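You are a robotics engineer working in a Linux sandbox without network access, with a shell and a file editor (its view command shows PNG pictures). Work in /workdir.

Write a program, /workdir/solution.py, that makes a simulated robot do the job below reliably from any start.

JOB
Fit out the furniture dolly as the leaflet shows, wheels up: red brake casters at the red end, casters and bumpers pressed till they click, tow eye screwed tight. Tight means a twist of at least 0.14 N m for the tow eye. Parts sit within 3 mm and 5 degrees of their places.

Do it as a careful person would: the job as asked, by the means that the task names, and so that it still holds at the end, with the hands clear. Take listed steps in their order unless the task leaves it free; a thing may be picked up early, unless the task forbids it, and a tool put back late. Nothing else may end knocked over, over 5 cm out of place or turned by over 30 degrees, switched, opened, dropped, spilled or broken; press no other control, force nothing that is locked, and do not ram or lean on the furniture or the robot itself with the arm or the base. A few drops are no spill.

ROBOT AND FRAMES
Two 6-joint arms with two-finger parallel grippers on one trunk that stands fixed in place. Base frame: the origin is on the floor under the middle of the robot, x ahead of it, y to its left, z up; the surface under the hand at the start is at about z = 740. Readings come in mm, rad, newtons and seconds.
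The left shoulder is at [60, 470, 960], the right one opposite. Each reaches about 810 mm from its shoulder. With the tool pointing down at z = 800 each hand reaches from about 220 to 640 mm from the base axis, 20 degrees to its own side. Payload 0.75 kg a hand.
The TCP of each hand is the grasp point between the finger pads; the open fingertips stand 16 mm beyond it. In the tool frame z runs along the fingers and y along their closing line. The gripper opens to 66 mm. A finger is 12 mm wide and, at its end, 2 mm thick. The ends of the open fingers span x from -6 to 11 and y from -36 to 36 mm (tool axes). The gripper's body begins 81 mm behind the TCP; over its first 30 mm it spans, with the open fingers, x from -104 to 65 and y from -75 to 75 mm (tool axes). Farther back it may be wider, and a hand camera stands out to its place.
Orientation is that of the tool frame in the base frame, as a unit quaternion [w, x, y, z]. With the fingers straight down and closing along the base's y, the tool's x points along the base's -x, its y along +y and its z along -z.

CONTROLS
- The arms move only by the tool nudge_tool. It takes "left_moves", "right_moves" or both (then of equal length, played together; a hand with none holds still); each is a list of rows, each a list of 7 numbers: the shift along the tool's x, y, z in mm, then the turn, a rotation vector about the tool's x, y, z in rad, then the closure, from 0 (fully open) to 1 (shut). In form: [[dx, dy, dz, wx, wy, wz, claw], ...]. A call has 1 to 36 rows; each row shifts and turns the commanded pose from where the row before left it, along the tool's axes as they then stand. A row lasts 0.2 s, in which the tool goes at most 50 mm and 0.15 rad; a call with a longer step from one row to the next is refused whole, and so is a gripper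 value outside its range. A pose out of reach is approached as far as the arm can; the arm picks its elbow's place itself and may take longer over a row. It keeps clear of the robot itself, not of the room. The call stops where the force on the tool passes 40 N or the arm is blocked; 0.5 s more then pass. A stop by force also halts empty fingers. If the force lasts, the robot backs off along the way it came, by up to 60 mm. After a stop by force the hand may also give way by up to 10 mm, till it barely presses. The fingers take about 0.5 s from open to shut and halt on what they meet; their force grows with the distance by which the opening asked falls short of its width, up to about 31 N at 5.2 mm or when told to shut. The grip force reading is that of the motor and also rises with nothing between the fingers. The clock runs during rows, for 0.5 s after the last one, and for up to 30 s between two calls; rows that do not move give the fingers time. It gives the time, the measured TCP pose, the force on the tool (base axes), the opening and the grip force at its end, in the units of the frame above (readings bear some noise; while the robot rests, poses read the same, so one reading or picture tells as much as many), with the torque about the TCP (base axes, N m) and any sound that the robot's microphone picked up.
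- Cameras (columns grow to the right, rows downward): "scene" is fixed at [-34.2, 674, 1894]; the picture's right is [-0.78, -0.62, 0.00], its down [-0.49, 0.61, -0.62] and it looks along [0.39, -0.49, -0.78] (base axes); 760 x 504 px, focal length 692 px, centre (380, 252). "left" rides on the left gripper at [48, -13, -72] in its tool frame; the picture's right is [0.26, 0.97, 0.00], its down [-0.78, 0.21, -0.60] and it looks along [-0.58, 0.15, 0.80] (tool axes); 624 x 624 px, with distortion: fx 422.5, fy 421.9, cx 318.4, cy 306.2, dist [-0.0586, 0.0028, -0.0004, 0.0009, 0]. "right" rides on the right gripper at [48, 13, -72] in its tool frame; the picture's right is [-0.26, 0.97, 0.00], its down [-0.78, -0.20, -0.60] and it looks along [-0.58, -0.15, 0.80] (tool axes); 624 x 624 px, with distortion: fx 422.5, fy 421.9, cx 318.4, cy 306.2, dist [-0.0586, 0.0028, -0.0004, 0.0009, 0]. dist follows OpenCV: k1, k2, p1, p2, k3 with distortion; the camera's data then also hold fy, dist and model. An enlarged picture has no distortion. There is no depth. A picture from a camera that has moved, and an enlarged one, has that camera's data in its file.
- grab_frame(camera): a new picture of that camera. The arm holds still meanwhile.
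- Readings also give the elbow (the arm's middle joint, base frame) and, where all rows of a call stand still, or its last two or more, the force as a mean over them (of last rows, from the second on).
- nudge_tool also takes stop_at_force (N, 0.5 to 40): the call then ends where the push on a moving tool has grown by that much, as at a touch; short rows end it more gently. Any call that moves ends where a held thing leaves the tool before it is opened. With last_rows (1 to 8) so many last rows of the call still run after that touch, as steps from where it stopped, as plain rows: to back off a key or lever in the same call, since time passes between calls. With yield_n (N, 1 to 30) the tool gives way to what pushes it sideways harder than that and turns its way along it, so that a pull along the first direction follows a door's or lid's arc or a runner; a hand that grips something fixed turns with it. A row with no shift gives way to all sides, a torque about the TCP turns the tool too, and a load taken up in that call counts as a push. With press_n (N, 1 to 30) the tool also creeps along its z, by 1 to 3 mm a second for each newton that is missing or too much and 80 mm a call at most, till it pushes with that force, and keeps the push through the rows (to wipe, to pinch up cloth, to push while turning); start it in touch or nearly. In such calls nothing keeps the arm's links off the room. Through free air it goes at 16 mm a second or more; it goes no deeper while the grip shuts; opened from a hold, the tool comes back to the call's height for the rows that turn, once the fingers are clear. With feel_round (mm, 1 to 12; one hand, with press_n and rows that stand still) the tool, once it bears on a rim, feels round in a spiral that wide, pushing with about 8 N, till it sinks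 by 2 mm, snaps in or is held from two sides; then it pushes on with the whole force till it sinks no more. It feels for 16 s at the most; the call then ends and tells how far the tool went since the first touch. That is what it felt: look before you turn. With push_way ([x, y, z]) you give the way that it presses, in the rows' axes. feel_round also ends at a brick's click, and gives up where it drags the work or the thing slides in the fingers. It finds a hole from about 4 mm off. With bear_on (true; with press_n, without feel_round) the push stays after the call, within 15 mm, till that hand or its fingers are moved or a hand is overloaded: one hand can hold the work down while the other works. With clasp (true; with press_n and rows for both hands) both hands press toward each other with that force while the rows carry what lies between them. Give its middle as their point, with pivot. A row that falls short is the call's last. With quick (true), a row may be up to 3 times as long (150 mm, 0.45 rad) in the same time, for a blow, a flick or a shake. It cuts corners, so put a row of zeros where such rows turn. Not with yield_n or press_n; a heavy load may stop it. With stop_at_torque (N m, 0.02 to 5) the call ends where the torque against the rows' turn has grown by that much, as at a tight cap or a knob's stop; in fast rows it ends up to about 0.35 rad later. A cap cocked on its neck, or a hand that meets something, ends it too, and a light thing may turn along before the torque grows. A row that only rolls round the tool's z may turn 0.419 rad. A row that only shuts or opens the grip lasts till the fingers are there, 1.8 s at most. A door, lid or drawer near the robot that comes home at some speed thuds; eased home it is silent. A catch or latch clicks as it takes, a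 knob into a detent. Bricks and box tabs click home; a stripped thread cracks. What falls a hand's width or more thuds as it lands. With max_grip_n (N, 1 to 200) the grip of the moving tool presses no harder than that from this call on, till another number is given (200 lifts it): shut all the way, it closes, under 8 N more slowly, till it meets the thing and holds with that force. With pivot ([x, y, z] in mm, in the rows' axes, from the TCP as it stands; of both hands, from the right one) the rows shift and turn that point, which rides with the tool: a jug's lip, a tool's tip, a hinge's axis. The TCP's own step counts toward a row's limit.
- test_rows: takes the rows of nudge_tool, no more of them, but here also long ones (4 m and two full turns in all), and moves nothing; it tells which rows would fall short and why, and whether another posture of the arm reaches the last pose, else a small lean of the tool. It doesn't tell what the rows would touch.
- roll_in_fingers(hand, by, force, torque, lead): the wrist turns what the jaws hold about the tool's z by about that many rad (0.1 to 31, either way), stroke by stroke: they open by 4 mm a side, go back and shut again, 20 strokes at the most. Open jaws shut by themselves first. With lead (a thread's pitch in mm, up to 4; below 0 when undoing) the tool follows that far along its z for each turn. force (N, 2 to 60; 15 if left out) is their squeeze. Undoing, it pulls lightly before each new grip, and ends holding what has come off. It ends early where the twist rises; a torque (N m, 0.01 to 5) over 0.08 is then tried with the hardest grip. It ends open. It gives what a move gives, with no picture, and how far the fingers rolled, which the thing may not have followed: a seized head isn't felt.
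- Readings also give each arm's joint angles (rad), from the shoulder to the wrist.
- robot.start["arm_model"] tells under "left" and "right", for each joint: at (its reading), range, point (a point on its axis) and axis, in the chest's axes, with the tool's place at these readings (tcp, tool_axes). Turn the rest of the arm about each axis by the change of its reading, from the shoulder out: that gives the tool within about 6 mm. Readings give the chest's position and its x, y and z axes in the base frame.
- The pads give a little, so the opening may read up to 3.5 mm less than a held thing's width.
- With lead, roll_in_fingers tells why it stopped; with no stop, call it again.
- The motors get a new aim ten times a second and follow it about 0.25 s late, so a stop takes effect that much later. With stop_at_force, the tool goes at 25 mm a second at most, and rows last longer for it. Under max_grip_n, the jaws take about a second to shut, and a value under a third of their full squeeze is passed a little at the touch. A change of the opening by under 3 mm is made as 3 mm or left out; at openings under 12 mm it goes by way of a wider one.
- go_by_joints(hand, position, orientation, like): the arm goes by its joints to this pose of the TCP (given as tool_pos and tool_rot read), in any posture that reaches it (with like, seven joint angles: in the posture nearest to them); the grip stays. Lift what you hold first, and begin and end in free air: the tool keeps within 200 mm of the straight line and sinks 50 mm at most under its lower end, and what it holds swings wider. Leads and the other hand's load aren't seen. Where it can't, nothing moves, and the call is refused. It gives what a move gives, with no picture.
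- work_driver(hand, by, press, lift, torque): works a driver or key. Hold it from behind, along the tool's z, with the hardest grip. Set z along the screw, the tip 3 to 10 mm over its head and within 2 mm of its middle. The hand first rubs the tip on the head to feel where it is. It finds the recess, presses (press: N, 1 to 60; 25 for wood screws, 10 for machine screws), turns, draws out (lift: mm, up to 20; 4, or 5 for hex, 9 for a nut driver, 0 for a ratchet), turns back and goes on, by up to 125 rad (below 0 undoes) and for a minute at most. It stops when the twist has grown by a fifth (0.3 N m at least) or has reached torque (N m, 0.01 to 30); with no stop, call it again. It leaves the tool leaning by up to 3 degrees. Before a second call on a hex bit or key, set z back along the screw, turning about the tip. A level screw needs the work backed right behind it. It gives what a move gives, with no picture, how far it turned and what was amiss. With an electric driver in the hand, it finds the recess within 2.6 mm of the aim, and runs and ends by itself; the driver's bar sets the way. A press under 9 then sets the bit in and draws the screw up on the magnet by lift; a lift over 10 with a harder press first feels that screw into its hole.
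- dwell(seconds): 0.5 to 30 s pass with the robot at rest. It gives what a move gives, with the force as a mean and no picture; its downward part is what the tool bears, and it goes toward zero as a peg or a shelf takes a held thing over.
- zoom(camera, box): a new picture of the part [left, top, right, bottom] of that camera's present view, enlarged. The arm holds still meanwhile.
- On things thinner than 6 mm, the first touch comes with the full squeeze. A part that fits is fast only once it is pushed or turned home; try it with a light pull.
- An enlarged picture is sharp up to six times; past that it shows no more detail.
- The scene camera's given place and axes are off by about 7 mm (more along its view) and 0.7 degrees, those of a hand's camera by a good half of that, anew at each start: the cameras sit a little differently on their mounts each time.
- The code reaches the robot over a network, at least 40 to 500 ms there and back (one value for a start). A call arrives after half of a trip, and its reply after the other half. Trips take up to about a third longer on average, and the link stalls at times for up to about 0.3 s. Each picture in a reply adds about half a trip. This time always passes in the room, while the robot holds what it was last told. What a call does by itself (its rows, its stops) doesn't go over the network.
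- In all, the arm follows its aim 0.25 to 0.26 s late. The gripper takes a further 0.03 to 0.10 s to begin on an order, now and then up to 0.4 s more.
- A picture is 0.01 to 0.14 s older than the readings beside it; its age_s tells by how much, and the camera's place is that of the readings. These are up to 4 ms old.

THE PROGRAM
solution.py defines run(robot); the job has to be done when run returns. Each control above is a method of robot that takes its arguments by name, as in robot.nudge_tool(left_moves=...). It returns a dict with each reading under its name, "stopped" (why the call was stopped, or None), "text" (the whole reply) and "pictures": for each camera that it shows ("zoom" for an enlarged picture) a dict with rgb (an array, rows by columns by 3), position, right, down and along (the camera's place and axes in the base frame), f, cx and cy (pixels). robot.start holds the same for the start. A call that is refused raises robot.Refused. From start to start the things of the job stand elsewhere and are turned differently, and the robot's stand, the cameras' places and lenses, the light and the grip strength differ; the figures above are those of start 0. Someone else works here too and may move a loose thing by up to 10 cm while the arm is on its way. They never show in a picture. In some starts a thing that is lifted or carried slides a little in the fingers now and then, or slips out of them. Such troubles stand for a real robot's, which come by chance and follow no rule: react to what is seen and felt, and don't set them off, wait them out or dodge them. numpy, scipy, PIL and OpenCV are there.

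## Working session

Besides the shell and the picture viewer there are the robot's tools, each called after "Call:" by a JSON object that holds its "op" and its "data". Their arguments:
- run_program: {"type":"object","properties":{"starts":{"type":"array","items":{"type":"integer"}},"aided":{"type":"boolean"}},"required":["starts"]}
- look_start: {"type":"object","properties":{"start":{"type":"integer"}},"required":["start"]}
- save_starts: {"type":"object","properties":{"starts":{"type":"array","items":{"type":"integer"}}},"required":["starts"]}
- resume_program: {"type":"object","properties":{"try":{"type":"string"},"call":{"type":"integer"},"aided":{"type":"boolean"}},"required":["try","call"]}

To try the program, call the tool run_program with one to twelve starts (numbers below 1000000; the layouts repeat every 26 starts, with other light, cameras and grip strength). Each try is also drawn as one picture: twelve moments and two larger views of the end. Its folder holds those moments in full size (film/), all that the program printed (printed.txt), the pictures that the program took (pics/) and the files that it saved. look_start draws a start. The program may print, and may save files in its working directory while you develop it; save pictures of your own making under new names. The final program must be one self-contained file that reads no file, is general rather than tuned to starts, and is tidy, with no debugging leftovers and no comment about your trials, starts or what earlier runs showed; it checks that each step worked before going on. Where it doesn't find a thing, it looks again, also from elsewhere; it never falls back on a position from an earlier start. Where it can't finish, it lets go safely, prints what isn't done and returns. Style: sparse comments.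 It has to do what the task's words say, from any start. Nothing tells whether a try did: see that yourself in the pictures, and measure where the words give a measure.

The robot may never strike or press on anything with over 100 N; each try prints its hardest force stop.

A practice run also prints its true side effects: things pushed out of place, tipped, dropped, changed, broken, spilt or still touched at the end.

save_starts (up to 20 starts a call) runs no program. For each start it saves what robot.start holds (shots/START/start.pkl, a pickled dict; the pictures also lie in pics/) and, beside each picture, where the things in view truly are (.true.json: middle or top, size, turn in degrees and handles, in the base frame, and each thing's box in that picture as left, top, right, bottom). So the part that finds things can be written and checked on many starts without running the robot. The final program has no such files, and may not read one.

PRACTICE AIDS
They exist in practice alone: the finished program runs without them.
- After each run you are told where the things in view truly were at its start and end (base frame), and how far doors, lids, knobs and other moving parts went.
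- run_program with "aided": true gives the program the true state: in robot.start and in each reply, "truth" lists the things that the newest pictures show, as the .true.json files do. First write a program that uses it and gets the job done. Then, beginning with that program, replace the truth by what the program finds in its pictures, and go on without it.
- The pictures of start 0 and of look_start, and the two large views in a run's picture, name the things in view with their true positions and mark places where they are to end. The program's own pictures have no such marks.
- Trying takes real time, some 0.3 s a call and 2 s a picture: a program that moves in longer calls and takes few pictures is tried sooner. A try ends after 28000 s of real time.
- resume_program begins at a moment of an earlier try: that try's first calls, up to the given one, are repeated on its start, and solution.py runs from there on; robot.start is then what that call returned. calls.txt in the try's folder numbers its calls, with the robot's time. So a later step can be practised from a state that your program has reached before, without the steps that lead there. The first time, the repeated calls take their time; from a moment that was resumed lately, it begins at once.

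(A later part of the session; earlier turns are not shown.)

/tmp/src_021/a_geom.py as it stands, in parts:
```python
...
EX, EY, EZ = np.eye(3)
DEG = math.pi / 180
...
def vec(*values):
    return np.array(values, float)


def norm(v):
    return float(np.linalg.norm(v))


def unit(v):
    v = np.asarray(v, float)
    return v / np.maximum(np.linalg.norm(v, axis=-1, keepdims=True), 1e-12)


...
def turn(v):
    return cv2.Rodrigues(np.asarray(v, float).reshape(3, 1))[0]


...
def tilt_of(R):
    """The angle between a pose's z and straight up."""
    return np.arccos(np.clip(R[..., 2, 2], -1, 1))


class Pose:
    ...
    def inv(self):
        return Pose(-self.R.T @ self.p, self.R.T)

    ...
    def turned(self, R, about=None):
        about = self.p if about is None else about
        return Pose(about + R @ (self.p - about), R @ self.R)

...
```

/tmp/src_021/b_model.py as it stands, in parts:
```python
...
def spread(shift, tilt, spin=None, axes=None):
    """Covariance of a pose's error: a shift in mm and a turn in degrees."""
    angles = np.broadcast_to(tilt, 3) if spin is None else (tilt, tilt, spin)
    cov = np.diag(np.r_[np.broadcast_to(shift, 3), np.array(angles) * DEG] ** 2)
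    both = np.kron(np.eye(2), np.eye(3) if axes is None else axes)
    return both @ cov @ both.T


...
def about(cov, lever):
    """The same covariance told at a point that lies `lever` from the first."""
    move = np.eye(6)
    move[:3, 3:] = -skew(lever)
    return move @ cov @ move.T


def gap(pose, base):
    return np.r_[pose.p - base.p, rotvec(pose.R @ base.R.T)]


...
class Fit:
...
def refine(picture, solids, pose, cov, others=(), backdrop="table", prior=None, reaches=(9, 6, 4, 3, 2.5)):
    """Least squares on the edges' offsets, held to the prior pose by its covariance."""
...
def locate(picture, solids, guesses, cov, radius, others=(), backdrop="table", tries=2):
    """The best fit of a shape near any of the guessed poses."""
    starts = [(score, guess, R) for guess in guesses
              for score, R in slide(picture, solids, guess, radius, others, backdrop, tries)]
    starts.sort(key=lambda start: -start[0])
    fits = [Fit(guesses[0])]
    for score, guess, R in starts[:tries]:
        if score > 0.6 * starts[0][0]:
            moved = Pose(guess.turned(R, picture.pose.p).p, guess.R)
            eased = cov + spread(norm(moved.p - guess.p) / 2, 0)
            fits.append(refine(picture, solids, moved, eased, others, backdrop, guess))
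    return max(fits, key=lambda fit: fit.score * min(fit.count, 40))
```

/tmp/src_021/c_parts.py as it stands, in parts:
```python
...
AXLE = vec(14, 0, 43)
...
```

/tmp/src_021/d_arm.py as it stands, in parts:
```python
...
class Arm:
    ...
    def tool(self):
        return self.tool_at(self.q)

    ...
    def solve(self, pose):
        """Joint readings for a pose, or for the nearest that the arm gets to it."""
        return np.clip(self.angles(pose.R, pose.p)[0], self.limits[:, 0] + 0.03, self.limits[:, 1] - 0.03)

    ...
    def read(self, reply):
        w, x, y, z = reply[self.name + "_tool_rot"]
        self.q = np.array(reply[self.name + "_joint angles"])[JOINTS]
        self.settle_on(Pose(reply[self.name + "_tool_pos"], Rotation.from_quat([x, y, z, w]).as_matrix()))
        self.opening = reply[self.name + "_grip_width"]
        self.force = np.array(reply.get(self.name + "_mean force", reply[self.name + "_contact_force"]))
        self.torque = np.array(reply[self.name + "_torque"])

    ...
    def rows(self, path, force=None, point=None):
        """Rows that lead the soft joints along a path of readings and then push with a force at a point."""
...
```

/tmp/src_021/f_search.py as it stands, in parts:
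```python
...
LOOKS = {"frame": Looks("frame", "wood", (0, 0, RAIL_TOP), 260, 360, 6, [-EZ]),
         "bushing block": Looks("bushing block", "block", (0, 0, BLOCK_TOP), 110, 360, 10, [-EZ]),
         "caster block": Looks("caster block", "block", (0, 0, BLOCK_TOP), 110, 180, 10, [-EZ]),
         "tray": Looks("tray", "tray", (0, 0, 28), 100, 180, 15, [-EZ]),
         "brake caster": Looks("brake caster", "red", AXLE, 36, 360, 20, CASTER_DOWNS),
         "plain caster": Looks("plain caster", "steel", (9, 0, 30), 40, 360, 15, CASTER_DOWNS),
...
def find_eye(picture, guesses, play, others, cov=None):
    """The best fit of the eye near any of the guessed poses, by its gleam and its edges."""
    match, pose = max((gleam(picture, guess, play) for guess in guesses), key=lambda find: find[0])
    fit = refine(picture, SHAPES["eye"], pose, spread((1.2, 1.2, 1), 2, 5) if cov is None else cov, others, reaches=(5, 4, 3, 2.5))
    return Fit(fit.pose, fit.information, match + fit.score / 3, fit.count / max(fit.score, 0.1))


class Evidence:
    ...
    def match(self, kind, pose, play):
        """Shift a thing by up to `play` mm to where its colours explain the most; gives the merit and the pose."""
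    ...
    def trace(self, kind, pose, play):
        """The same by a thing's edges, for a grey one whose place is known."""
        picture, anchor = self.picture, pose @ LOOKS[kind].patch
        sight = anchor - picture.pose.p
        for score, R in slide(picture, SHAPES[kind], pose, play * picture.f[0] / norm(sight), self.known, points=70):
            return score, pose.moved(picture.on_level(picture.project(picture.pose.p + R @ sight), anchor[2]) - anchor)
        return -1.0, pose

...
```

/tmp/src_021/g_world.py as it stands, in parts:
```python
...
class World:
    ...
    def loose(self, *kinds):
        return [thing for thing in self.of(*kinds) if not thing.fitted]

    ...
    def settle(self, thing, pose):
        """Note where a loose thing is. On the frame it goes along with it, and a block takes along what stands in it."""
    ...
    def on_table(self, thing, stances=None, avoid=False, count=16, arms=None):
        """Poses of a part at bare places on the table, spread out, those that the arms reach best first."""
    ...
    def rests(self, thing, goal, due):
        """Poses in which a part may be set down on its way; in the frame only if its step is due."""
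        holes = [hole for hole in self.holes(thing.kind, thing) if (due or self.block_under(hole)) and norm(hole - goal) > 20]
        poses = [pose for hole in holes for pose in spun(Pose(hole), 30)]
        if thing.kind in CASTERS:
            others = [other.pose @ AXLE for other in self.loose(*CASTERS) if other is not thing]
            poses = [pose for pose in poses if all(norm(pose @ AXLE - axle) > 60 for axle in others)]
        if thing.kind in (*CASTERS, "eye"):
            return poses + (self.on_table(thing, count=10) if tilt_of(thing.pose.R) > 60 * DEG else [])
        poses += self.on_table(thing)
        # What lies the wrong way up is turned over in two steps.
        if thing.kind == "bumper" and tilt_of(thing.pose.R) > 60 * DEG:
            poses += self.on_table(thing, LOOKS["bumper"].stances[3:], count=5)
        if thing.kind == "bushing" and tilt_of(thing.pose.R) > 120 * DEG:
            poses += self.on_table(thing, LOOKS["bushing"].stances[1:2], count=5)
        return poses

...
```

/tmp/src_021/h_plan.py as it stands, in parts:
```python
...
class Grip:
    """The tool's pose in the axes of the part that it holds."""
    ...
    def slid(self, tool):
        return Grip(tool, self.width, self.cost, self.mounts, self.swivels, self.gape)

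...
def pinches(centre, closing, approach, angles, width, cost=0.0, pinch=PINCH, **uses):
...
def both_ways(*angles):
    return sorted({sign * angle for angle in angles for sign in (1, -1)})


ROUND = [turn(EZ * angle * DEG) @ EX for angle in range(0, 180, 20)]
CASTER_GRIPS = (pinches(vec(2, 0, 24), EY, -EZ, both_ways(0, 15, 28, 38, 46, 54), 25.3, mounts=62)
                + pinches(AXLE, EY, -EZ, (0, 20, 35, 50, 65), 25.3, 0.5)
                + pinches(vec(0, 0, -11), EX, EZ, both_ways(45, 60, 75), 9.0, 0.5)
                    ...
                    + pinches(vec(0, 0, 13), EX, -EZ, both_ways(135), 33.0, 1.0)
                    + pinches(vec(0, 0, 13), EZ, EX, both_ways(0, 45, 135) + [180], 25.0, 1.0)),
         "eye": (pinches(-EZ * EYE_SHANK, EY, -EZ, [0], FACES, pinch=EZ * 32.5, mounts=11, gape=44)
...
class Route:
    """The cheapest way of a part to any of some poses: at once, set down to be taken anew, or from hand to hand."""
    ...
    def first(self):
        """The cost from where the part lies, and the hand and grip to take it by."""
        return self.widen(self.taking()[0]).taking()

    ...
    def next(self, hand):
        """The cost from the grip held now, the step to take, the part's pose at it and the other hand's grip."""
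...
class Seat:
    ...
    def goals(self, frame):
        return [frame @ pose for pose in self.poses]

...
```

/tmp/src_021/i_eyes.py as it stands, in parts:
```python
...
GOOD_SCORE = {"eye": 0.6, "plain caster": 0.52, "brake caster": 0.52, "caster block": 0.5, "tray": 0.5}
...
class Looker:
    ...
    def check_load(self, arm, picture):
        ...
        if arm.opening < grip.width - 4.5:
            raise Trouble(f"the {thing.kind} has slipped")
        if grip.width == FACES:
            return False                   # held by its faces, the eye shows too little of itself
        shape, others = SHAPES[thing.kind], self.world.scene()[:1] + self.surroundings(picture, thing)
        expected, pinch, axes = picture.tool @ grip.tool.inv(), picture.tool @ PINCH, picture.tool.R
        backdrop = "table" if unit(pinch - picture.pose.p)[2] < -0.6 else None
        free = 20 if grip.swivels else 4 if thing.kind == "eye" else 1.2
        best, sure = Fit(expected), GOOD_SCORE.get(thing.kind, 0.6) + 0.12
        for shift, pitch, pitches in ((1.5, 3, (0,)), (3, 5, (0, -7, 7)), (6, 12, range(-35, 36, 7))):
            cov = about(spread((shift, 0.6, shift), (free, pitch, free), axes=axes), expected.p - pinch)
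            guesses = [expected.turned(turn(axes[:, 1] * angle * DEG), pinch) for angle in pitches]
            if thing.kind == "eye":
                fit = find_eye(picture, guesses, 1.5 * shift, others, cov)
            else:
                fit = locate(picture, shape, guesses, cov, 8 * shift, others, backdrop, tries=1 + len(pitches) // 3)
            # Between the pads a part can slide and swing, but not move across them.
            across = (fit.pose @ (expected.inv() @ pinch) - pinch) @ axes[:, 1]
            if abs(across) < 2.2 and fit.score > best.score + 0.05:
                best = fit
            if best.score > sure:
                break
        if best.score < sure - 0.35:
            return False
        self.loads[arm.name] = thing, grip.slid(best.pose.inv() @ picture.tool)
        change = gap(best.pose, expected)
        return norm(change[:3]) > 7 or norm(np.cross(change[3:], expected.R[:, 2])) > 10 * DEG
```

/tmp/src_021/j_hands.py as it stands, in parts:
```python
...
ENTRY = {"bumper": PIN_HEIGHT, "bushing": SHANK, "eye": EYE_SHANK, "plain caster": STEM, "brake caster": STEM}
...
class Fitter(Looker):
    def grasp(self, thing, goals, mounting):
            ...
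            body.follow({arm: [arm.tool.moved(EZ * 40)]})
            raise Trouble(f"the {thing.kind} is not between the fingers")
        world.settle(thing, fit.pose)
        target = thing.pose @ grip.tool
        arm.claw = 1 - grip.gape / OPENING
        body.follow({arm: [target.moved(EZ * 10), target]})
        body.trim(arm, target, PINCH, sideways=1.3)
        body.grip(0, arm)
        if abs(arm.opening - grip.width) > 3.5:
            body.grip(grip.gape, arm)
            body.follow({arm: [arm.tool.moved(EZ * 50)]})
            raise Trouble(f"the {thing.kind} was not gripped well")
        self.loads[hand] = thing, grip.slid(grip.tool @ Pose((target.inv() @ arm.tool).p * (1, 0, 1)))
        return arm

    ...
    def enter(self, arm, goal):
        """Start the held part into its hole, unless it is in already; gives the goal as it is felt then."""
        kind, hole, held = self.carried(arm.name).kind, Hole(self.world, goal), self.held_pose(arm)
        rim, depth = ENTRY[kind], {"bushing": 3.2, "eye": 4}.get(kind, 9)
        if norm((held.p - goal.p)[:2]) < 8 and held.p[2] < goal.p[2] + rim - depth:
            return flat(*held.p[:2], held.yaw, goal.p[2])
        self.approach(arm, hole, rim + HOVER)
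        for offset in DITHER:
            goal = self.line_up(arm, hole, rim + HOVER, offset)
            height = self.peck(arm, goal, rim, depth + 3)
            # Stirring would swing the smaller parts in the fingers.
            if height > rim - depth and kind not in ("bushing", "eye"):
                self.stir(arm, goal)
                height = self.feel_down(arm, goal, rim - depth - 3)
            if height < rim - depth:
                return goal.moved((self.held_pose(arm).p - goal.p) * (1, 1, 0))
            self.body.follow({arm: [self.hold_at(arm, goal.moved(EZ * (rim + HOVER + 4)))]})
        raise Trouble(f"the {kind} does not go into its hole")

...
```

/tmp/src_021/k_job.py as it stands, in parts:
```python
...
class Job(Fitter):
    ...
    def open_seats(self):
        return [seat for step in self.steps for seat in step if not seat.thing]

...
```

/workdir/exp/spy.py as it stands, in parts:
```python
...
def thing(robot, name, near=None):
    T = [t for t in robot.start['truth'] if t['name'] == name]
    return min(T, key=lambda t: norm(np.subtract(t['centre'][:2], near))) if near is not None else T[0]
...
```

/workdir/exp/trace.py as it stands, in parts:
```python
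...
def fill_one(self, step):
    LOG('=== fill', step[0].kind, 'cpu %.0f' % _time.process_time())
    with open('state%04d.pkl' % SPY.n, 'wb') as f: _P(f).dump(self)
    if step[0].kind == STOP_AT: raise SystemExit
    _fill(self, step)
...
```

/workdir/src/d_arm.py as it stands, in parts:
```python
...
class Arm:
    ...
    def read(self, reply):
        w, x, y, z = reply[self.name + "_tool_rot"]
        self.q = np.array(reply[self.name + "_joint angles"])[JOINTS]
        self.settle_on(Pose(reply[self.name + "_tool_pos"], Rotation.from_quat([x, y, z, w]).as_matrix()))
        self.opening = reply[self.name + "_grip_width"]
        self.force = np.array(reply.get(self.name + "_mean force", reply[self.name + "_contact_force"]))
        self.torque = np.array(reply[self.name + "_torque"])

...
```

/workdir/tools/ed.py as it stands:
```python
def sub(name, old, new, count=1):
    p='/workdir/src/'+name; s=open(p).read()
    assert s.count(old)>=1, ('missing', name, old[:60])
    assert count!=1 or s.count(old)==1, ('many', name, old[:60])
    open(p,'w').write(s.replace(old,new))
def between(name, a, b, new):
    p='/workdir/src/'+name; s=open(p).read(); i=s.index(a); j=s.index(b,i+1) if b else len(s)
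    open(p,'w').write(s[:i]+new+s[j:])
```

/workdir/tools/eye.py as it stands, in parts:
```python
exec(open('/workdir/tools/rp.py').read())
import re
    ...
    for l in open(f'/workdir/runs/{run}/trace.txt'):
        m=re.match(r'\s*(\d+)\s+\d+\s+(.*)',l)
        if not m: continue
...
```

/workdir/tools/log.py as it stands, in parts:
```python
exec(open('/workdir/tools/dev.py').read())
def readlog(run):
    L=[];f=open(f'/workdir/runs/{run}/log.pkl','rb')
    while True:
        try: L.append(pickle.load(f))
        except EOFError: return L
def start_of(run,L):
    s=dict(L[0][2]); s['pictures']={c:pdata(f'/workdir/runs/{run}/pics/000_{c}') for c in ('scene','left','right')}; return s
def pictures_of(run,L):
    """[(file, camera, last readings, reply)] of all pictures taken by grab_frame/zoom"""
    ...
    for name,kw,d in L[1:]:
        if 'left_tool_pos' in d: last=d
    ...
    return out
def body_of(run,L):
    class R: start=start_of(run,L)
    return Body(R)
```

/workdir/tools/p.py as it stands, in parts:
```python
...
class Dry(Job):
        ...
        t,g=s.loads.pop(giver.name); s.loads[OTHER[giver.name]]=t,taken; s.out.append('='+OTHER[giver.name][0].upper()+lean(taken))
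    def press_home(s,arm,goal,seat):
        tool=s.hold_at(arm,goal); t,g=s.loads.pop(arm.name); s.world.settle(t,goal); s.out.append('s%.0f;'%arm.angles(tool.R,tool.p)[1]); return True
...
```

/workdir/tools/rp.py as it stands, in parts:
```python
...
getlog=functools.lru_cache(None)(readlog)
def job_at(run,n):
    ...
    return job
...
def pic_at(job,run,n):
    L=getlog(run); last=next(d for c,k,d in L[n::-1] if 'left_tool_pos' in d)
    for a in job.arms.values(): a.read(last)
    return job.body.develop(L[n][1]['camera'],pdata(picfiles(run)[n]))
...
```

View /tmp/a.png

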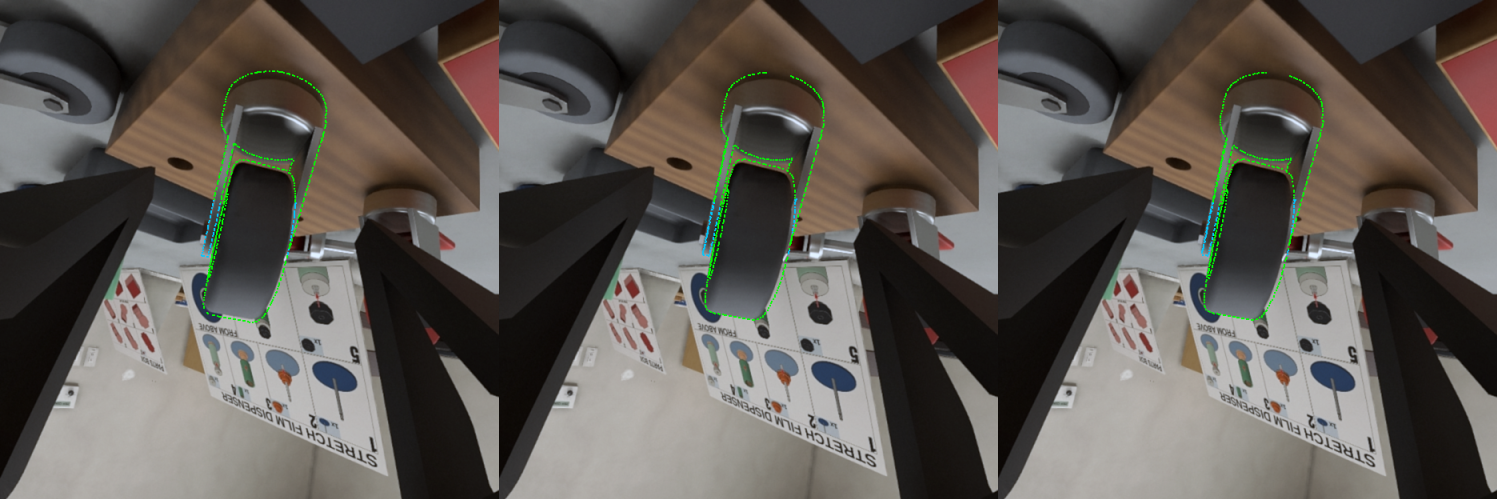

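```bash
cd /workdir; cat > /tmp/k2.py <<'EOF'
exec(open('/workdir/tools/rp.py').read())
import re,collections
G=collections.defaultdict(list)
for f in sorted(glob.glob('/workdir/runs/02[0-9]_*/trace.txt')+glob.glob('/workdir/runs/018_*/trace.txt')):
    run=f.split('/')[-2]; out=[]; pre=False; L=None
    for l in open(f):
        m=re.match(r'\s*(\d+)\s+\d+\s+(.*)',l)
        if not m: continue
        n,t=int(m[1]),m[2]
        if t.startswith('=== fill'): k=t[9:].split(' cpu')[0]
        if t.startswith('grip [') and ',' not in t: G[k[-6:]].append(float(t[6:-1]))
        if t.startswith('press_home') and '=' not in t and 'caster' in k and not pre: pre=True; st=0; sc=[]; hand='left' if t.split()[1]=='L' else 'right'; seen=set()
        if pre and t.startswith('stir'): st+=1
        if pre and t.startswith('. '+k) and n not in seen: seen.add(n); sc.append(t.split()[3][:4])
        if pre and t.startswith('enter ='):
            pre=False; L=getlog(run); d=L[n][2]; R=qR(d[hand+'_tool_rot']); T=[x for x in d['truth'] if x['name']==k]
            b=min(T,key=lambda b:norm(np.subtract(b['centre'],d[hand+'_tool_pos'])))
            out.append('%s trail%+d lean%d st%d t%d %s'%(k[:2],round((turn(EZ*b['yaw']*DEG)@EX)@unit(-R[:,0]*(1,1,0))),np.degrees(np.arctan2(-R[2,0],-R[2,2])),st,b['tilt'],','.join(sc[:3])))
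    if out: print(run[-3:],' | '.join(out))
for k in G: print(k,sorted(collections.Counter(np.round(G[k],0).tolist()).items()))
EOF
python3 /tmp/k2.py
```

```text
t29 pl trail+1 lean48 st3 t3 0.45,0.66,0.69 | pl trail-1 lean-36 st0 t1 0.61,0.63 | br trail+1 lean38 st0 t3 0.45,0.62,0.55 | br trail+1 lean27 st0 t3 0.63,0.63
t30 pl trail+1 lean11 st0 t3 0.81,0.79 | pl trail+1 lean10 st0 t3 0.83,0.78 | br trail+1 lean38 st4 t3 0.73,0.71,0.71 | br trail+1 lean26 st0 t2 0.79,0.66
t32 pl trail+1 lean25 st0 t3 0.60,0.60 | pl trail+1 lean11 st0 t1 0.73,0.71 | br trail+1 lean27 st0 t3 0.50,0.69 | br trail+1 lean35 st0 t2 0.73,0.68
t78 pl trail+1 lean27 st0 t2 0.88,0.82 | pl trail-1 lean13 st0 t1 0.69,0.84 | br trail+1 lean37 st0 t1 0.65,0.63,0.64 | br trail+1 lean26 st0 t2 0.78,0.76
t80 pl trail+1 lean44 st0 t3 0.69,0.59 | pl trail+1 lean41 st0 t1 0.69,0.65 | br trail+1 lean29 st0 t2 0.70,0.60 | br trail+1 lean26 st0 t2 0.77,0.78,0.78
t86 pl trail+1 lean24 st0 t2 0.71,0.71 | pl trail+1 lean24 st0 t2 0.68,0.68 | br trail+1 lean27 st0 t2 0.60,0.60 | br trail+1 lean35 st0 t2 0.60,0.61
105 pl trail+1 lean41 st0 t1 0.69,0.69 | pl trail+1 lean12 st0 t1 0.64,0.62 | br trail+1 lean41 st0 t2 0.71,0.63 | br trail+1 lean13 st0 t1 0.78,0.78
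109 pl trail+1 lean34 st1 t1 0.69,0.67,0.66 | pl trail+1 lean29 st1 t1 0.67,0.64,0.63 | br trail+1 lean29 st0 t3 0.79,0.72 | br trail+1 lean10 st0 t1 0.73,0.75
114 pl trail+1 lean30 st0 t4 0.73,0.74 | pl trail-1 lean35 st0 t1 0.68,0.68 | br trail+1 lean48 st0 t1 0.65,0.54 | br trail+1 lean29 st0 t2 0.65,0.58
115 pl trail+1 lean36 st0 t1 0.46,0.44,0.56 | pl trail-1 lean12 st4 t19 0.65,0.57,0.58
116 pl trail+1 lean47 st0 t1 0.58,0.65 | pl trail-1 lean26 st0 t1 0.67,0.66 | br trail+1 lean12 st0 t1 0.78,0.78 | br trail+1 lean31 st0 t2 0.74,0.79
bumper [(26.0, 2), (27.0, 2), (32.0, 44), (33.0, 1)]
eye [(4.0, 7), (5.0, 58), (6.0, 59), (7.0, 38), (19.0, 1), (26.0, 1), (33.0, 1)]
ushing [(0.0, 2), (26.0, 55), (27.0, 28)]
caster [(10.0, 9), (25.0, 38), (26.0, 8), (28.0, 1), (29.0, 1), (48.0, 3)]
```

```bash
cd /workdir; cat > /tmp/k3.py <<'EOF'
import re,glob,numpy as np,itertools
for f in sorted(glob.glob('/workdir/runs/02[0-9]_*/trace.txt')+glob.glob('/workdir/runs/018_*/trace.txt')):
    run=f.split('/')[-2]; held=False; rows=[]; off=np.zeros(3)
    for l in open(f):
        m=re.match(r'\s*(\d+)\s+\d+\s+(.*)',l)
        if not m: continue
        n,t=int(m[1]),m[2]
        if t.startswith('grip [') and ',' not in t: held=True
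        if t.startswith(('=== fill','take ','grasp ','enter =')) and not t.startswith('grasp ='): held=False
        g=re.match(r'\. (.*) (\d\.\d\d)/(\d+) moved \[(.*)\] (\d+)deg true\[(.*)\]/(\d+)',t)
        if g:
            e=np.array(eval(g[6]))
            if g[1] in('frame','caster block'): off=e
            elif held and g[1]!='eye': rows.append((n,g[1],float(g[2]),np.linalg.norm(np.array(g[4].split(),float)),int(g[5]),np.linalg.norm(e-off),int(g[7])))
    for (n,k),s in itertools.groupby(rows,key=lambda r:r[:2]):
        s=list(s)
        if len(s)>1 and max(x[2] for x in s[1:])>s[0][2]+.05 or s[0][2]<.45: print(run[-3:],n,k[:8],'t%d'%s[0][6],' | '.join('%.2f m%.0f/%d e%.0f'%x[2:6] for x in s))
EOF
python3 /tmp/k3.py
```

```text
t26 123 bushing t0 0.39 m1/1 e1 | 0.42 m1/1 e2 | 0.43 m3/34 e2
t26 126 bushing t1 0.41 m1/0 e3 | 0.41 m1/0 e3 | 0.41 m3/35 e3
t26 164 bumper t0 0.61 m1/1 e4 | 0.61 m1/1 e4 | 0.68 m9/35 e3
t29 34 bumper t0 0.56 m2/6 e3 | 0.64 m3/2 e6 | 0.66 m9/33 e6
t29 606 plain ca t1 0.41 m3/4 e4 | 0.57 m3/5 e1 | 0.57 m24/31 e1
t29 622 plain ca t2 0.45 m2/3 e4 | 0.65 m0/5 e2
t29 728 brake ca t1 0.41 m2/2 e2 | 0.45 m4/6 e2 | 0.49 m10/23 e4
t29 730 brake ca t9 0.45 m1/1 e2 | 0.61 m4/10 e1 | 0.63 m19/46 e1
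t30 928 bushing t4 0.71 m1/1 e10 | 0.78 m0/1 e10
t32 539 brake ca t79 0.44 m2/2 e2 | 0.44 m3/8 e2 | 0.45 m26/40 e13
t32 541 brake ca t3 0.50 m2/2 e5 | 0.54 m5/9 e5 | 0.71 m12/34 e0
t34 238 bumper t0 0.57 m2/5 e2 | 0.65 m3/3 e3 | 0.67 m9/35 e1
t34 240 bumper t2 0.55 m3/5 e2 | 0.57 m3/6 e1 | 0.64 m11/35 e2
t78 538 bushing t1 0.62 m1/0 e4 | 0.71 m2/0 e3 | 0.71 m0/35 e3
t78 734 brake ca t19 0.34 m2/1 e2 | 0.38 m3/7 e2 | 0.62 m20/55 e1
t80 498 brake ca t82 0.29 m1/2 e45 | 0.31 m2/3 e47 | 0.30 m18/34 e47
t80 501 brake ca t90 0.30 m0/1 e43 | 0.30 m1/1 e42 | 0.30 m19/35 e43
t80 547 brake ca t3 0.60 m0/1 e1 | 0.73 m0/1 e1
t80 574 brake ca t83 0.43 m2/2 e42 | 0.44 m2/2 e42 | 0.44 m21/36 e42
t80 576 brake ca t89 0.42 m1/1 e43 | 0.43 m0/0 e43 | 0.43 m21/35 e42
t86 301 bushing t0 0.61 m0/0 e1 | 0.66 m2/1 e1 | 0.69 m2/35 e1
t86 426 brake ca t1 0.34 m3/1 e8 | 0.53 m3/8 e5 | 0.53 m2/7 e6
t88 448 bumper t1 0.50 m1/3 e129 | 0.51 m2/3 e128 | 0.56 m5/30 e129
t88 454 bumper t5 0.55 m1/4 e170 | 0.62 m3/6 e170 | 0.63 m4/30 e170
t88 464 bumper t1 0.51 m1/2 e177 | 0.65 m1/5 e178 | 0.64 m4/30 e178
t88 487 bumper t90 0.05 m3/1 e181 | 0.23 m5/11 e182 | 0.12 m17/70 e185
t89 263 bushing t30 0.17 m2/2 e20 | 0.35 m2/15 e17 | 0.54 m4/6 e9
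105 616 brake ca t1 0.61 m1/1 e0 | 0.66 m2/5 e1 | 0.69 m16/40 e1
109 457 plain ca t0 0.46 m3/1 e9 | 0.62 m5/2 e1 | 0.47 m12/40 e3
109 498 plain ca t104 0.15 m2/3 e52 | 0.16 m4/6 e51 | 0.36 m26/60 e56
109 500 plain ca t90 0.28 m1/1 e56 | 0.27 m1/1 e56 | 0.28 m14/36 e56
109 515 plain ca t94 0.31 m3/1 e3 | 0.22 m7/6 e8 | 0.29 m12/65 e12
114 401 plain ca t93 0.17 m3/1 e4 | 0.20 m8/1 e8 | 0.37 m13/38 e12
115 369 plain ca t0 0.43 m1/2 e9 | 0.53 m10/10 e2 | 0.67 m11/24 e5
115 373 plain ca t13 0.44 m1/3 e6 | 0.46 m1/3 e6 | 0.50 m14/53 e10
115 377 plain ca t8 0.54 m2/3 e8 | 0.58 m8/5 e3 | 0.64 m5/31 e1
115 403 plain ca t93 0.60 m0/1 e2 | 0.75 m4/4 e4
115 405 plain ca t65 0.37 m3/1 e7 | 0.50 m3/6 e2 | 0.37 m24/71 e21
115 420 plain ca t1 0.57 m0/0 e2 | 0.65 m6/8 e4
```

```bash
cd /workdir; cat > /tmp/e5.py <<'EOF'
exec(open('/workdir/tools/ed.py').read())
sub('b_model.py','''    fits = [Fit(guesses[0])]
''','''    fits = {Fit(guesses[0]): 0.0}
''')
sub('b_model.py','''            fits.append(refine(picture, solids, moved, eased, others, backdrop, guess))
    return max(fits, key=lambda fit: fit.score * min(fit.count, 40))''','''            fit = refine(picture, solids, moved, eased, others, backdrop, guess)
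            fits[fit] = min(0.006 * gap(fit.pose, guess) @ np.linalg.solve(cov, gap(fit.pose, guess)), 0.12)
    return max(fits, key=lambda fit: (fit.score - fits[fit]) * min(fit.count, 40))''')
sub('b_model.py','''    """The best fit of a shape near any of the guessed poses."""''','''    """The best fit of a shape near any of the guessed poses; one far from its guess has to be the better for it."""''')
between('i_eyes.py','        best, sure = Fit(expected)','        change = gap(best.pose','''        best, merit, sure = Fit(expected), 0.0, GOOD_SCORE.get(thing.kind, 0.6) + 0.12
        for shift, pitch, pitches in ((1.5, 3, (0,)), (3, 5, (0, -7, 7)), (6, 12, range(-35, 36, 7))):
            cov = about(spread((shift, 0.6, shift), (free, pitch, free), axes=axes), expected.p - pinch)
            guesses = [expected.turned(turn(axes[:, 1] * angle * DEG), pinch) for angle in pitches]
            if thing.kind == "eye":
                fit = find_eye(picture, guesses, 1.5 * shift, others, cov)
            else:
                fit = locate(picture, shape, guesses, cov, 8 * shift, others, backdrop, tries=1 + len(pitches) // 3)
            # Between the pads a part can slide and swing, but not move across them; a great change needs good grounds.
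            across = (fit.pose @ (expected.inv() @ pinch) - pinch) @ axes[:, 1]
            grounds = fit.score - min(0.013 * norm(gap(fit.pose, expected) * (1, 1, 1, 45, 45, 45)), 0.15)
            if abs(across) < 2.2 and grounds > merit + 0.02:
                best, merit = fit, grounds
            if best.score > sure:
                break
        if merit < sure - 0.35:
            return False
        self.loads[arm.name] = thing, grip.slid(best.pose.inv() @ picture.tool)
''')
sub('h_plan.py','''CASTER_GRIPS = (pinches(vec(2, 0, 24), EY, -EZ, both_ways(0, 15, 28, 38, 46, 54), 25.3, mounts=62)
                + pinches(AXLE,''','''# With the wheel on the camera's side a caster hides its stem, so those grips cost more.
CASTER_GRIPS = ([Grip(grip.tool, 25.3, 0.5 * (grip.tool.R[0, 0] > 0), mounts=62)
                 for grip in pinches(vec(2, 0, 24), EY, -EZ, both_ways(0, 15, 28, 38, 46, 54), 25.3)]
                + pinches(AXLE,''')
sub('h_plan.py','both_ways(0, 45, 135) + [180], 25.0, 1.0)','both_ways(0, 45, 135) + [180], 26.0, 1.0)')
sub('j_hands.py','if abs(arm.opening - grip.width) > 3.5:','if abs(arm.opening - grip.width) > 2.6:')
sub('j_hands.py','''        rim, depth = ENTRY[kind], {"bushing": 3.2, "eye": 4}.get(kind, 9)
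''','''        rim, depth = ENTRY[kind], {"bushing": 3.2, "eye": 4}.get(kind, ENTRY[kind] - 7)
''')
sub('g_world.py','''        # What lies the wrong way up is turned over in two steps.
        if thing.kind == "bumper" and tilt_of(thing.pose.R) > 60 * DEG:
            poses += self.on_table(thing, LOOKS["bumper"].stances[3:], count=5)
        if thing.kind == "bushing" and tilt_of(thing.pose.R) > 120 * DEG:
            poses += self.on_table(thing, LOOKS["bushing"].stances[1:2], count=5)
''','''        # What lies the wrong way up or round is turned in two steps.
        if tilt_of(thing.pose.R) > 60 * DEG:
            poses += self.on_table(thing, LOOKS[thing.kind].stances[slice(3, None) if thing.kind == "bumper" else slice(1, 2)], count=5)
''')
EOF
python3 /tmp/e5.py; grep -n "stances\|^def resting" -A0 src/f_search.py; sed -n '/^def resting/,/^class Evidence/p' src/f_search.py; cat > /tmp/k1.py <<'EOF'
exec(open('/workdir/tools/rp.py').read())
run='021_start107'; job=job_at(run,314); w=job.world
t=w.loose('bushing')[0]; seat=job.open_seats()[0]; r=Route(w,t,seat.goals(job.body.frame)); c,h,g=r.first(); print(c,h,g.tool.R[:,2],(t.pose@g.tool).R[:,2])
c,step,pose,_=Route(w,t,seat.goals(job.body.frame),True,g).next(h); print(c,step,pose.p,tilt_of(pose.R)/DEG,pose.R[:,2])
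w.settle(t,pose); c,h,g=Route(w,t,seat.goals(job.body.frame)).first(); print(c,h,g.tool.R[:,2]); print(Route(w,t,seat.goals(job.body.frame),True,g).next(h)[:2])
EOF
python3 /tmp/k1.py; python3 tools/brief.py 021_start105 021_start109 021_start114 021_start116| cut -c1-200
```

```text
5:def resting(kind, down):
--
17:        self.stances = [resting(kind, down) for down in downs]
--
208:                for stance in looks.stances[kind in CASTERS and support > TABLE:]:
def resting(kind, down):
    """The pose in which a thing rests on a level with this direction of its own pointing down."""
    R = swing(unit(down), -EZ) if unit(down)[2] < 0.999 else turn(EX * math.pi)
    corners = np.concatenate([solid.corners for solid in SHAPES[kind]]) @ R.T
    return Pose(-EZ * corners[:, 2].min(), R)


class Looks:
    """How a kind of thing is sought: the colour and size of its telling patch, and the ways it may rest."""

    def __init__(self, kind, paint, patch, size, period, step, downs):
        self.paint, self.patch, self.size = PAINT_INDEX[paint], vec(*patch), size
        self.stances = [resting(kind, down) for down in downs]
        self.period, self.step = period * DEG, step * DEG
        self.corners = np.concatenate([solid.corners for solid in SHAPES[kind]])

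    def yaws(self, stance):
        period = self.period if abs(stance.R[2, 2]) > 0.99 else 2 * math.pi
        return np.arange(0, period - 1e-6, self.step)


CASTERS = ("brake caster", "plain caster")
CASTER_DOWNS = [-EZ, (0, 1, 0.045), (0, -1, 0.045)]
LOOKS = {"frame": Looks("frame", "wood", (0, 0, RAIL_TOP), 260, 360, 6, [-EZ]),
         "bushing block": Looks("bushing block", "block", (0, 0, BLOCK_TOP), 110, 360, 10, [-EZ]),
         "caster block": Looks("caster block", "block", (0, 0, BLOCK_TOP), 110, 180, 10, [-EZ]),
         "tray": Looks("tray", "tray", (0, 0, 28), 100, 180, 15, [-EZ]),
         "brake caster": Looks("brake caster", "red", AXLE, 36, 360, 20, CASTER_DOWNS),
         "plain caster": Looks("plain caster", "steel", (9, 0, 30), 40, 360, 15, CASTER_DOWNS),
         "bumper": Looks("bumper", "black", (0, 0, 13), 40, 180, 15, [-EZ, EZ, EX, EY]),
         "bushing": Looks("bushing", "white", (0, 0, 5), 22, 20, 20, [-EZ, (1, 0, -0.2), EZ]),
         "eye": Looks("eye", "steel", (0, 0, 15), 30, 180, 15, [(0, 1, 0.17)])}
TONE_SPREAD = np.array([{"table": (0.2, 0.03, 0.03), "red": (0.25, 0.17, 0.05), "yellow": (0.15, 0.07, 0.13),
                         "hole": (0.45, 0.1, 0.12), "bore": (0.55, 0.04, 0.04), "void": (0.5, 0.07, 0.05),
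                         "steel": (0.6, 0.08, 0.07), "brass": (0.3, 0.1, 0.1), "hub": (0.3, 0.04, 0.035),
                         "grey": (0.17, 0.022, 0.022), "tray": (0.3, 0.025, 0.025)}.get(name, (0.19, 0.04, 0.04)) for name in PAINT])


def look_alikes(kind, pose):
    """A pose, and the other in which the thing has much the same outline."""
    if kind in CASTERS and tilt_of(pose.R) > 60 * DEG:
        return [pose, pose @ Pose().turned(turn(unit(AXLE - 10 * EZ) * math.pi), AXLE)]
    flips = {"bushing block": [Pose(R=turn(EZ * math.pi))], "bumper": [Pose(EZ * 25.8, turn(EY * math.pi))]}
    return [pose] + [pose @ flip for flip in flips.get(kind, ())]


def tones(rgb):
    light = rgb.mean(-1, keepdims=True) + 10
    return np.concatenate([np.log(light / 150), -np.diff(rgb, axis=-1) / light], -1)


def pixel_grid(low, high, step):
    return np.stack(np.meshgrid(np.arange(low[0], high[0], step), np.arange(low[1], high[1], step)), -1)


def gleam(picture, pose, play):
    """Shift the eye by up to `play` mm to where the picture shows its lights and darks best; gives the match and the pose."""
    def detail(image):
        return np.clip(cv2.GaussianBlur(image, (0, 0), 0.7) - cv2.GaussianBlur(image, (0, 0), 3), -0.25, 0.25).astype(np.float32)

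    centre = pose @ LOOKS["eye"].patch
    scale = picture.f[0] / max(norm(centre - picture.pose.p), 60)
    outline, step = picture.project(pose @ LOOKS["eye"].corners), max(scale, 0.8)
    low, high, reach = outline.min(0) - 3 * step, outline.max(0) + 4 * step, math.ceil(play * scale / step)
    wide = pixel_grid(low - reach * step, high + reach * step, step)
    rays = unit(picture.rays(wide[reach:-reach, reach:-reach])) @ picture.pose.R.T
    depth, _, normal = cast([(SHAPES["eye"], pose)], picture.pose.p, rays.reshape(-1, 3))
    body = np.isfinite(depth).reshape(rays.shape[:2])
    model = body * np.interp(rebound(rays, normal.reshape(rays.shape)), (-0.2, 0.8), (-0.4, 0.4))
    seen = detail(np.log(picture.colours(wide, 0.7 if step < 2 else 1.2)[..., 2] + 30)) * picture.shows(wide)
    near = ndimage.binary_dilation(body, iterations=2).astype(np.float32)
    match = cv2.matchTemplate(seen, detail(model) * near, cv2.TM_CCORR)
    match /= np.sqrt(np.abs(cv2.matchTemplate(seen * seen + 4e-4, near, cv2.TM_CCORR)) * np.sum(detail(model) ** 2 * near) + 1e-6)
    shift = (np.array(np.unravel_index(match.argmax(), match.shape)[::-1]) - reach) * step
    return match.max(), pose.moved(picture.on_level(picture.project(centre) + shift, centre[2]) - centre)


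def find_eye(picture, guesses, play, others, cov=None):
    """The best fit of the eye near any of the guessed poses, by its gleam and its edges."""
    match, pose = max((gleam(picture, guess, play) for guess in guesses), key=lambda find: find[0])
    fit = refine(picture, SHAPES["eye"], pose, spread((1.2, 1.2, 1), 2, 5) if cov is None else cov, others, reaches=(5, 4, 3, 2.5))
    return Fit(fit.pose, fit.information, match + fit.score / 3, fit.count / max(fit.score, 0.1))


class Evidence:
14.834706902718693 left [ 0.98 -0.17  0.  ] [ 0.26  0.02 -0.97]
13.754368358013778 rest [481.07  52.05 754.06] 78.69006752597979 [0.49 0.85 0.2 ]
3.929824275644962 left [ 0.78 -0.14 -0.62]
(np.float64(3.069057509702165), 'rest')
--- 021_start105
42+25 bumper [-152,0] c0.0 T lg 
67+20 bumper [152,0] cinf slide_frame 
87+28 bumper [152,0] c5.3 T rg STOP:he force on the tool passed it FALSE stir1
115+16 bumper [152,0] c7.4 
131+63 eye [0,-82] c2.3 T lg !start_eye! lg !start_eye! lg !start_eye! lg !start_eye! lg !start_eye! lg !start_eye! lg !start_eye! lg !start_eye! lg !start_eye! lay_down 
194+85 eye [0,-82] c2.4 T lg !start_eye! lg !start_eye! lg !start_eye! lg !start_eye! lg !start_eye! lg !start_eye! lg !start_eye! lg !start_eye! lg !start_eye! lay_down 
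279+140 eye [0,-82] c2.4 T lg !start_eye! lg !start_eye! lg !start_eye! lg 
419+29 bushing [125,-82] c1.2 T lg wrig1
448+23 bushing [125,82] c0.0 T lg 
471+34 bushing [-125,-82] c0.1 T lg wrig1
505+30 bushing [-125,82] c0.4 T lg 
535+24 plain [-125,82] c1.5 T rg 
559+26 plain [-125,-82] c0.0 T rg 
585+23 brake [125,82] c11.0 slide_frame 
608+24 brake [125,82] c1.0 T rg 
632+28 brake [125,-82] c0.0 T rg 
END cpu 98 t=1206
--- 021_start109
42+22 bumper [152,0] c0.0 T rg 
64+24 bumper [-152,0] c1.4 T lg 
88+31 eye [0,-82] cinf T lg 
119+21 eye [0,-82] cinf slide_frame 
140+120 eye [0,-82] c5.3 T lg 
260+23 bushing [-125,82] c0.1 T lg 
283+24 bushing [-125,-82] c0.0 T lg 
307+48 bushing [125,82] c5.2 T rr T rg 
355+46 bushing [125,-82] cinf T lg slide_frame 
401+47 bushing [125,-82] c5.6 T lr T rg 
448+37 plain [-125,82] c0.7 T rg stir1
485+72 plain [-125,-82] c8.0 T rr !set_down! rr T lh rg stir1
557+26 brake [125,82] c0.6 T rg 
583+29 brake [125,-82] c0.5 T rg 
END cpu 120 t=1232
--- 021_start114
67+24 bumper [152,0] c0.1 T lg 
91+42 bumper [-152,0] cinf T lg slide_frame 
133+22 bumper [-152,0] c0.3 T rg 
155+102 eye [0,-82] c2.8 T lg 
257+27 bushing [-125,-82] c2.8 T lg 
284+35 bushing [-125,82] c0.9 T lg 
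319+23 bushing [125,-82] c0.0 T lg 
342+27 bushing [125,82] c0.0 T lg 
369+24 plain [-125,-82] c0.0 T rg 
393+38 plain [-125,82] c6.6 T rh lg HEARD pop 
431+29 brake [125,-82] c5.3 T rg 
460+25 brake [125,82] c0.0 T rg 
END cpu 151 t=1059
--- 021_start116
42+25 bumper [-152,0] c0.1 T lg 
67+47 bumper [152,0] cinf T lg slide_frame 
114+25 bumper [152,0] c0.2 T rg 
139+102 eye [0,-82] c0.4 T lg 
241+36 bushing [125,82] c1.5 T lg wrig1
277+44 bushing [125,-82] c0.1 T lr T lg wrig1
321+25 bushing [-125,82] c0.0 T lg 
346+24 bushing [-125,-82] c0.1 T lg 
370+27 plain [-125,82] c3.2 T rg 
397+38 plain [-125,-82] c5.5 T rh lg 
435+27 brake [125,82] c0.0 T rg 
462+44 brake [125,-82] c5.8 T rh lg 
END cpu 94 t=1132
```

```bash
cd /workdir; awk '$1>=100 && $1<=150' runs/021_start105/trace.txt | grep -v "frame 0" | cut -c1-140 | head -70; grep -B14 -A6 "HEARD pop" runs/021_start114/trace.txt | cut -c1-140
```

```text
 100  226    . bumper 0.80/294 moved [-0.4  0.  -0. ] 0deg true[-1, -2, 0]/1
 101  228    lower to 22.0 f0: rad 0.6 tan 1.6 h 21.3 0.4deg F [-10.6  -7.7   3.2] open 33.1
 102  230    lower to 22.0 f0: rad 0.7 tan -4.1 h 22.6 0.1deg F [-15.6 -11.    3. ] open 33.1
 103  232    lower to 10.0 f0: rad 1.1 tan -0.6 h 14.3 0.4deg F [-16.8 -14.7   7.1] open 33.1
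 104  234    lower to 8.3 f0: rad 1.5 tan -0.4 h 14.3 0.4deg F [-6.4 -7.9  8.1] open 33.1
 105  235    lower to 8.3 f2: rad 2.7 tan -0.4 h 14.0 0.3deg F [-16.1 -15.6  12.9] open 33.1
 106  239    stir: rad -2.7 tan -0.5 h 2.7 0.7deg F [10.4  6.5  1.9] open 33.1
 106  239   enter = (552,17,22|164/0)
 107  240   lower to 1.0 f4: rad 1.5 tan -0.0 h 2.1 0.3deg F [10.6  6.4 -0.3] open 33.1
 108  241   lower to 1.6 f11: rad 1.3 tan -0.1 h 1.9 0.5deg F [11.2  7.9  4.7] open 33.1
 109  242   lower to 1.4 f17: rad 0.2 tan -0.1 h 1.8 0.4deg F [11.7 10.2  8.8] open 33.1
 110  244   lower to 1.3 f22: rad 0.1 tan -0.2 h 1.8 0.4deg F [11.2 10.2 13.3] open 33.1
 111  245   lower to 1.3 f27: rad -0.1 tan -0.2 h 1.8 0.6deg F [ 7.4  9.5 16.6] open 33.1
 112  246     STOPPED stopped in row 3 (right hand): the force on the tool passed its limit at 40 N (the reading
 112  246   lower to 1.3 f32: rad -0.2 tan -0.2 h 2.0 0.7deg F [23.3 20.2 21.8] open 33.1
 115  250    . bumper 0.86/290 moved [-0.7 -0.6  1.8] 1deg true[-1, -2, -1]/0
 115  250    . bumper 0.24/82 moved [-0.8 -0.8 -1.7] 1deg true[-1, -2, -5]/0
 115  250    . bumper 0.20/75 moved [ 0.2 -0.7  3.2] 2deg true[-2, -2, -18]/0
 115  250   sits R bumper(552,17,22|164/0) seat[152, 0] = 1.8
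 115  250  press_home = False
 115  250  === fill bumper cpu 58
 115  250   first  = (7.4 right grip46)
 115  250  cheapest seat[152, 0] = (7.4 bumper(552,17,22|164/0))
 115  250  grasp bumper(552,17,22|164/0) False
 115  250   first  = (4.4 right grip-46)
 117  256   . bumper 0.79/209 moved [0.7 0.4 1.8] 1deg true[-1, -1, -1]/0
 117  256   . bumper 0.79/207 moved [-0.2  0.   0.2] 0deg true[-1, -1, -1]/0
 117  256   . bumper 0.60/80 moved [-0.  -0.1 -0.1] 0deg true[-1, -1, -1]/0
 117  256   first  = (3.1 right grip-46)
 120  272   . bumper 0.86/390 moved [ 0.3  0.1 -0.3] 2deg true[-1, -1, -1]/0
 122  274   trim 1 [ 1.6 -3.7 -0.1] -> [ 0.1 -1.  -0.1]
 123  276   grip [33.1]
 123  276  grasp = R
 123  276  press_home R (554,19,22|164/0) seat[152, 0]
 123  276   enter R (554,19,22|164/0)
 123  276   enter = (553,17,22|165/0)
 124  277   lower to 1.0 f4: rad 0.9 tan 0.0 h 1.4 0.2deg F [-13.2 -10.5   8.6] open 33.1
 125  278   lower to 0.9 f11: rad 0.4 tan 0.0 h 1.3 0.3deg F [14.1  8.9  5. ] open 33.1
 126  280   lower to 0.8 f17: rad -0.2 tan -0.1 h 1.7 0.3deg F [ 1.5  1.3 10.6] open 33.1
 127  281   lower to 1.2 f22: rad -0.2 tan -0.2 h 1.3 0.5deg F [-8.1 -4.7 24.6] open 33.1
 128  282     HEARD snap
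 128  282   lower to 0.8 f27: rad -0.9 tan -0.3 h 0.2 0.3deg F [23.9 20.2 15.5] open 33.1
 131  286    . bumper 0.86/347 moved [-0.2 -0.2  0.5] 1deg true[-2, -3, 0]/0
 131  286    . bumper 0.83/312 moved [-0.1 -0.1 -7.5] 1deg true[-2, -3, -1]/0
 131  286    . bumper 0.84/315 moved [ -0.1  -0.1 -15.4] 1deg true[-2, -3, -1]/0
 131  286   sits R bumper(553,17,22|165/0) seat[152, 0] = 0.5
 131  286  press_home = True
 131  286  === fill eye cpu 58
 131  286  cheapest seat[0, -82] = (2.3 eye(541,289,33|91/1))
 131  286  draw_near eye(541,289,33|91/1)
 131  286  draw_near = False
 131  286  take eye(541,289,33|91/1) True
 131  286   grasp eye(541,289,33|91/1) True
 131  286    first  = (2.3 left grip-0)
 134  296    . bushing block 1.00/425 moved [-0.8 -0.7  0.8] 0deg true[1, -2, 0]/0
 134  296    . bushing 0.86/23 moved [-2.5  1.   0.9] 1deg true[2, -2, 1]/0
 134  296    . eye 0.83/163 moved [0.1 0.1 0.3] 1deg true[1, -2, 1]/0
 134  296    . eye 0.85/164 moved [ 0.  -0.   0.2] 0deg true[1, -2, 0]/0
 134  296    first  = (2.3 left grip-0)
 136  299    . eye 0.82/234 moved [ 0.1 -0.  -0.5] 0deg true[1, -2, 1]/0
 140  304    trim 3 [0.9 2.2 0.8] -> [-0.5  0.6 -1.2]
 141  305    grip [6.8]
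 141  305   grasp = L
 143  306  next left = (2.3 goal (384,-18,41|-17/0) None)
 143  306  screw_in L (384,-18,41|-17/0) seat[0, -82]
 143  306   start_eye L (384,-18,41|98/0)
 143  306    approach L (384,-18,41|98/0) 16.0
 145  311     . frame 1.00/460 moved [-0.8 -1.6 -0.2] 0deg true[-1, -1, 0]/0
 147  313   !! Slid start_eye 
 147  313  next left = (2.4 goal (383,-18,41|-17/0) None)
 418  926    . frame 0.97/62 moved [-0.3 -0.1  0.1] 0deg true[-4, 2, 0]/0
 418  926    . plain caster 0.68/142 moved [-0.1 -0.2  0. ] 0deg true[-4, 2, 0]/1
 419  929    lower to 35.0 f0: rad -0.9 tan -1.8 h 34.6 0.2deg F [ 1.2 -1.9  2.5] open 25.4
 420  931    lower to 35.0 f0: rad -1.4 tan -0.3 h 35.0 0.2deg F [ 1.7 -2.5  2.6] open 25.4
 421  933    lower to 23.0 f0: rad 0.7 tan 1.3 h 26.8 0.3deg F [-1.3  1.3  4. ] open 25.4
 422  934    lower to 20.8 f0: rad 1.4 tan 0.4 h 25.4 0.5deg F [0.1 1.3 3.5] open 25.4
 423  936    lower to 19.4 f2: rad 1.3 tan 0.1 h 21.2 0.2deg F [ 0.6 -0.2  2.9] open 25.4
 424  938    lower to 17.0 f0: rad 1.2 tan 0.3 h 19.5 0.3deg F [ 2.4 -3.8  3.1] open 25.4
 425  939    lower to 17.0 f2: rad 0.7 tan 0.4 h 18.3 0.4deg F [0.1 1.2 2.2] open 25.4
 425  939   enter = (367,-125,51|116/0)
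 426  941   lower to 1.0 f4: rad -2.7 tan -0.8 h 1.6 0.7deg F [ 1.5 -1.   8.4] open 25.4
 427  942   lower to 1.1 f11: rad -2.1 tan -0.8 h 1.3 0.2deg F [  7.2 -12.   16. ] open 25.4
 428  944     HEARD snap
 428  944   lower to 0.8 f17: rad -2.2 tan -0.7 h 0.6 0.5deg F [ 1.5 -4.5 15.4] open 25.4
 429  946     HEARD pop
 431  947    . frame 0.97/34 moved [-0.6  1.  -0.3] 0deg true[-4, 2, 0]/0
 431  947    . frame 0.95/34 moved [-0.9  4.1  3. ] 0deg true[-3, -1, -3]/0
 431  947    . plain caster 0.77/204 moved [ 0.2 -0.9  0.3] 1deg true[-5, 3, 2]/0
 431  947    . plain caster 0.78/205 moved [ 0.3 -1.1 -7.6] 1deg true[-5, 3, 2]/0
 431  947    . plain caster 0.33/85 moved [-1.5  1.9 -2.8] 2deg true[-3, 0, -11]/0
 431  947   sits L plain caster(367,-125,51|116/0) seat[-125, 82] = 0.4
```

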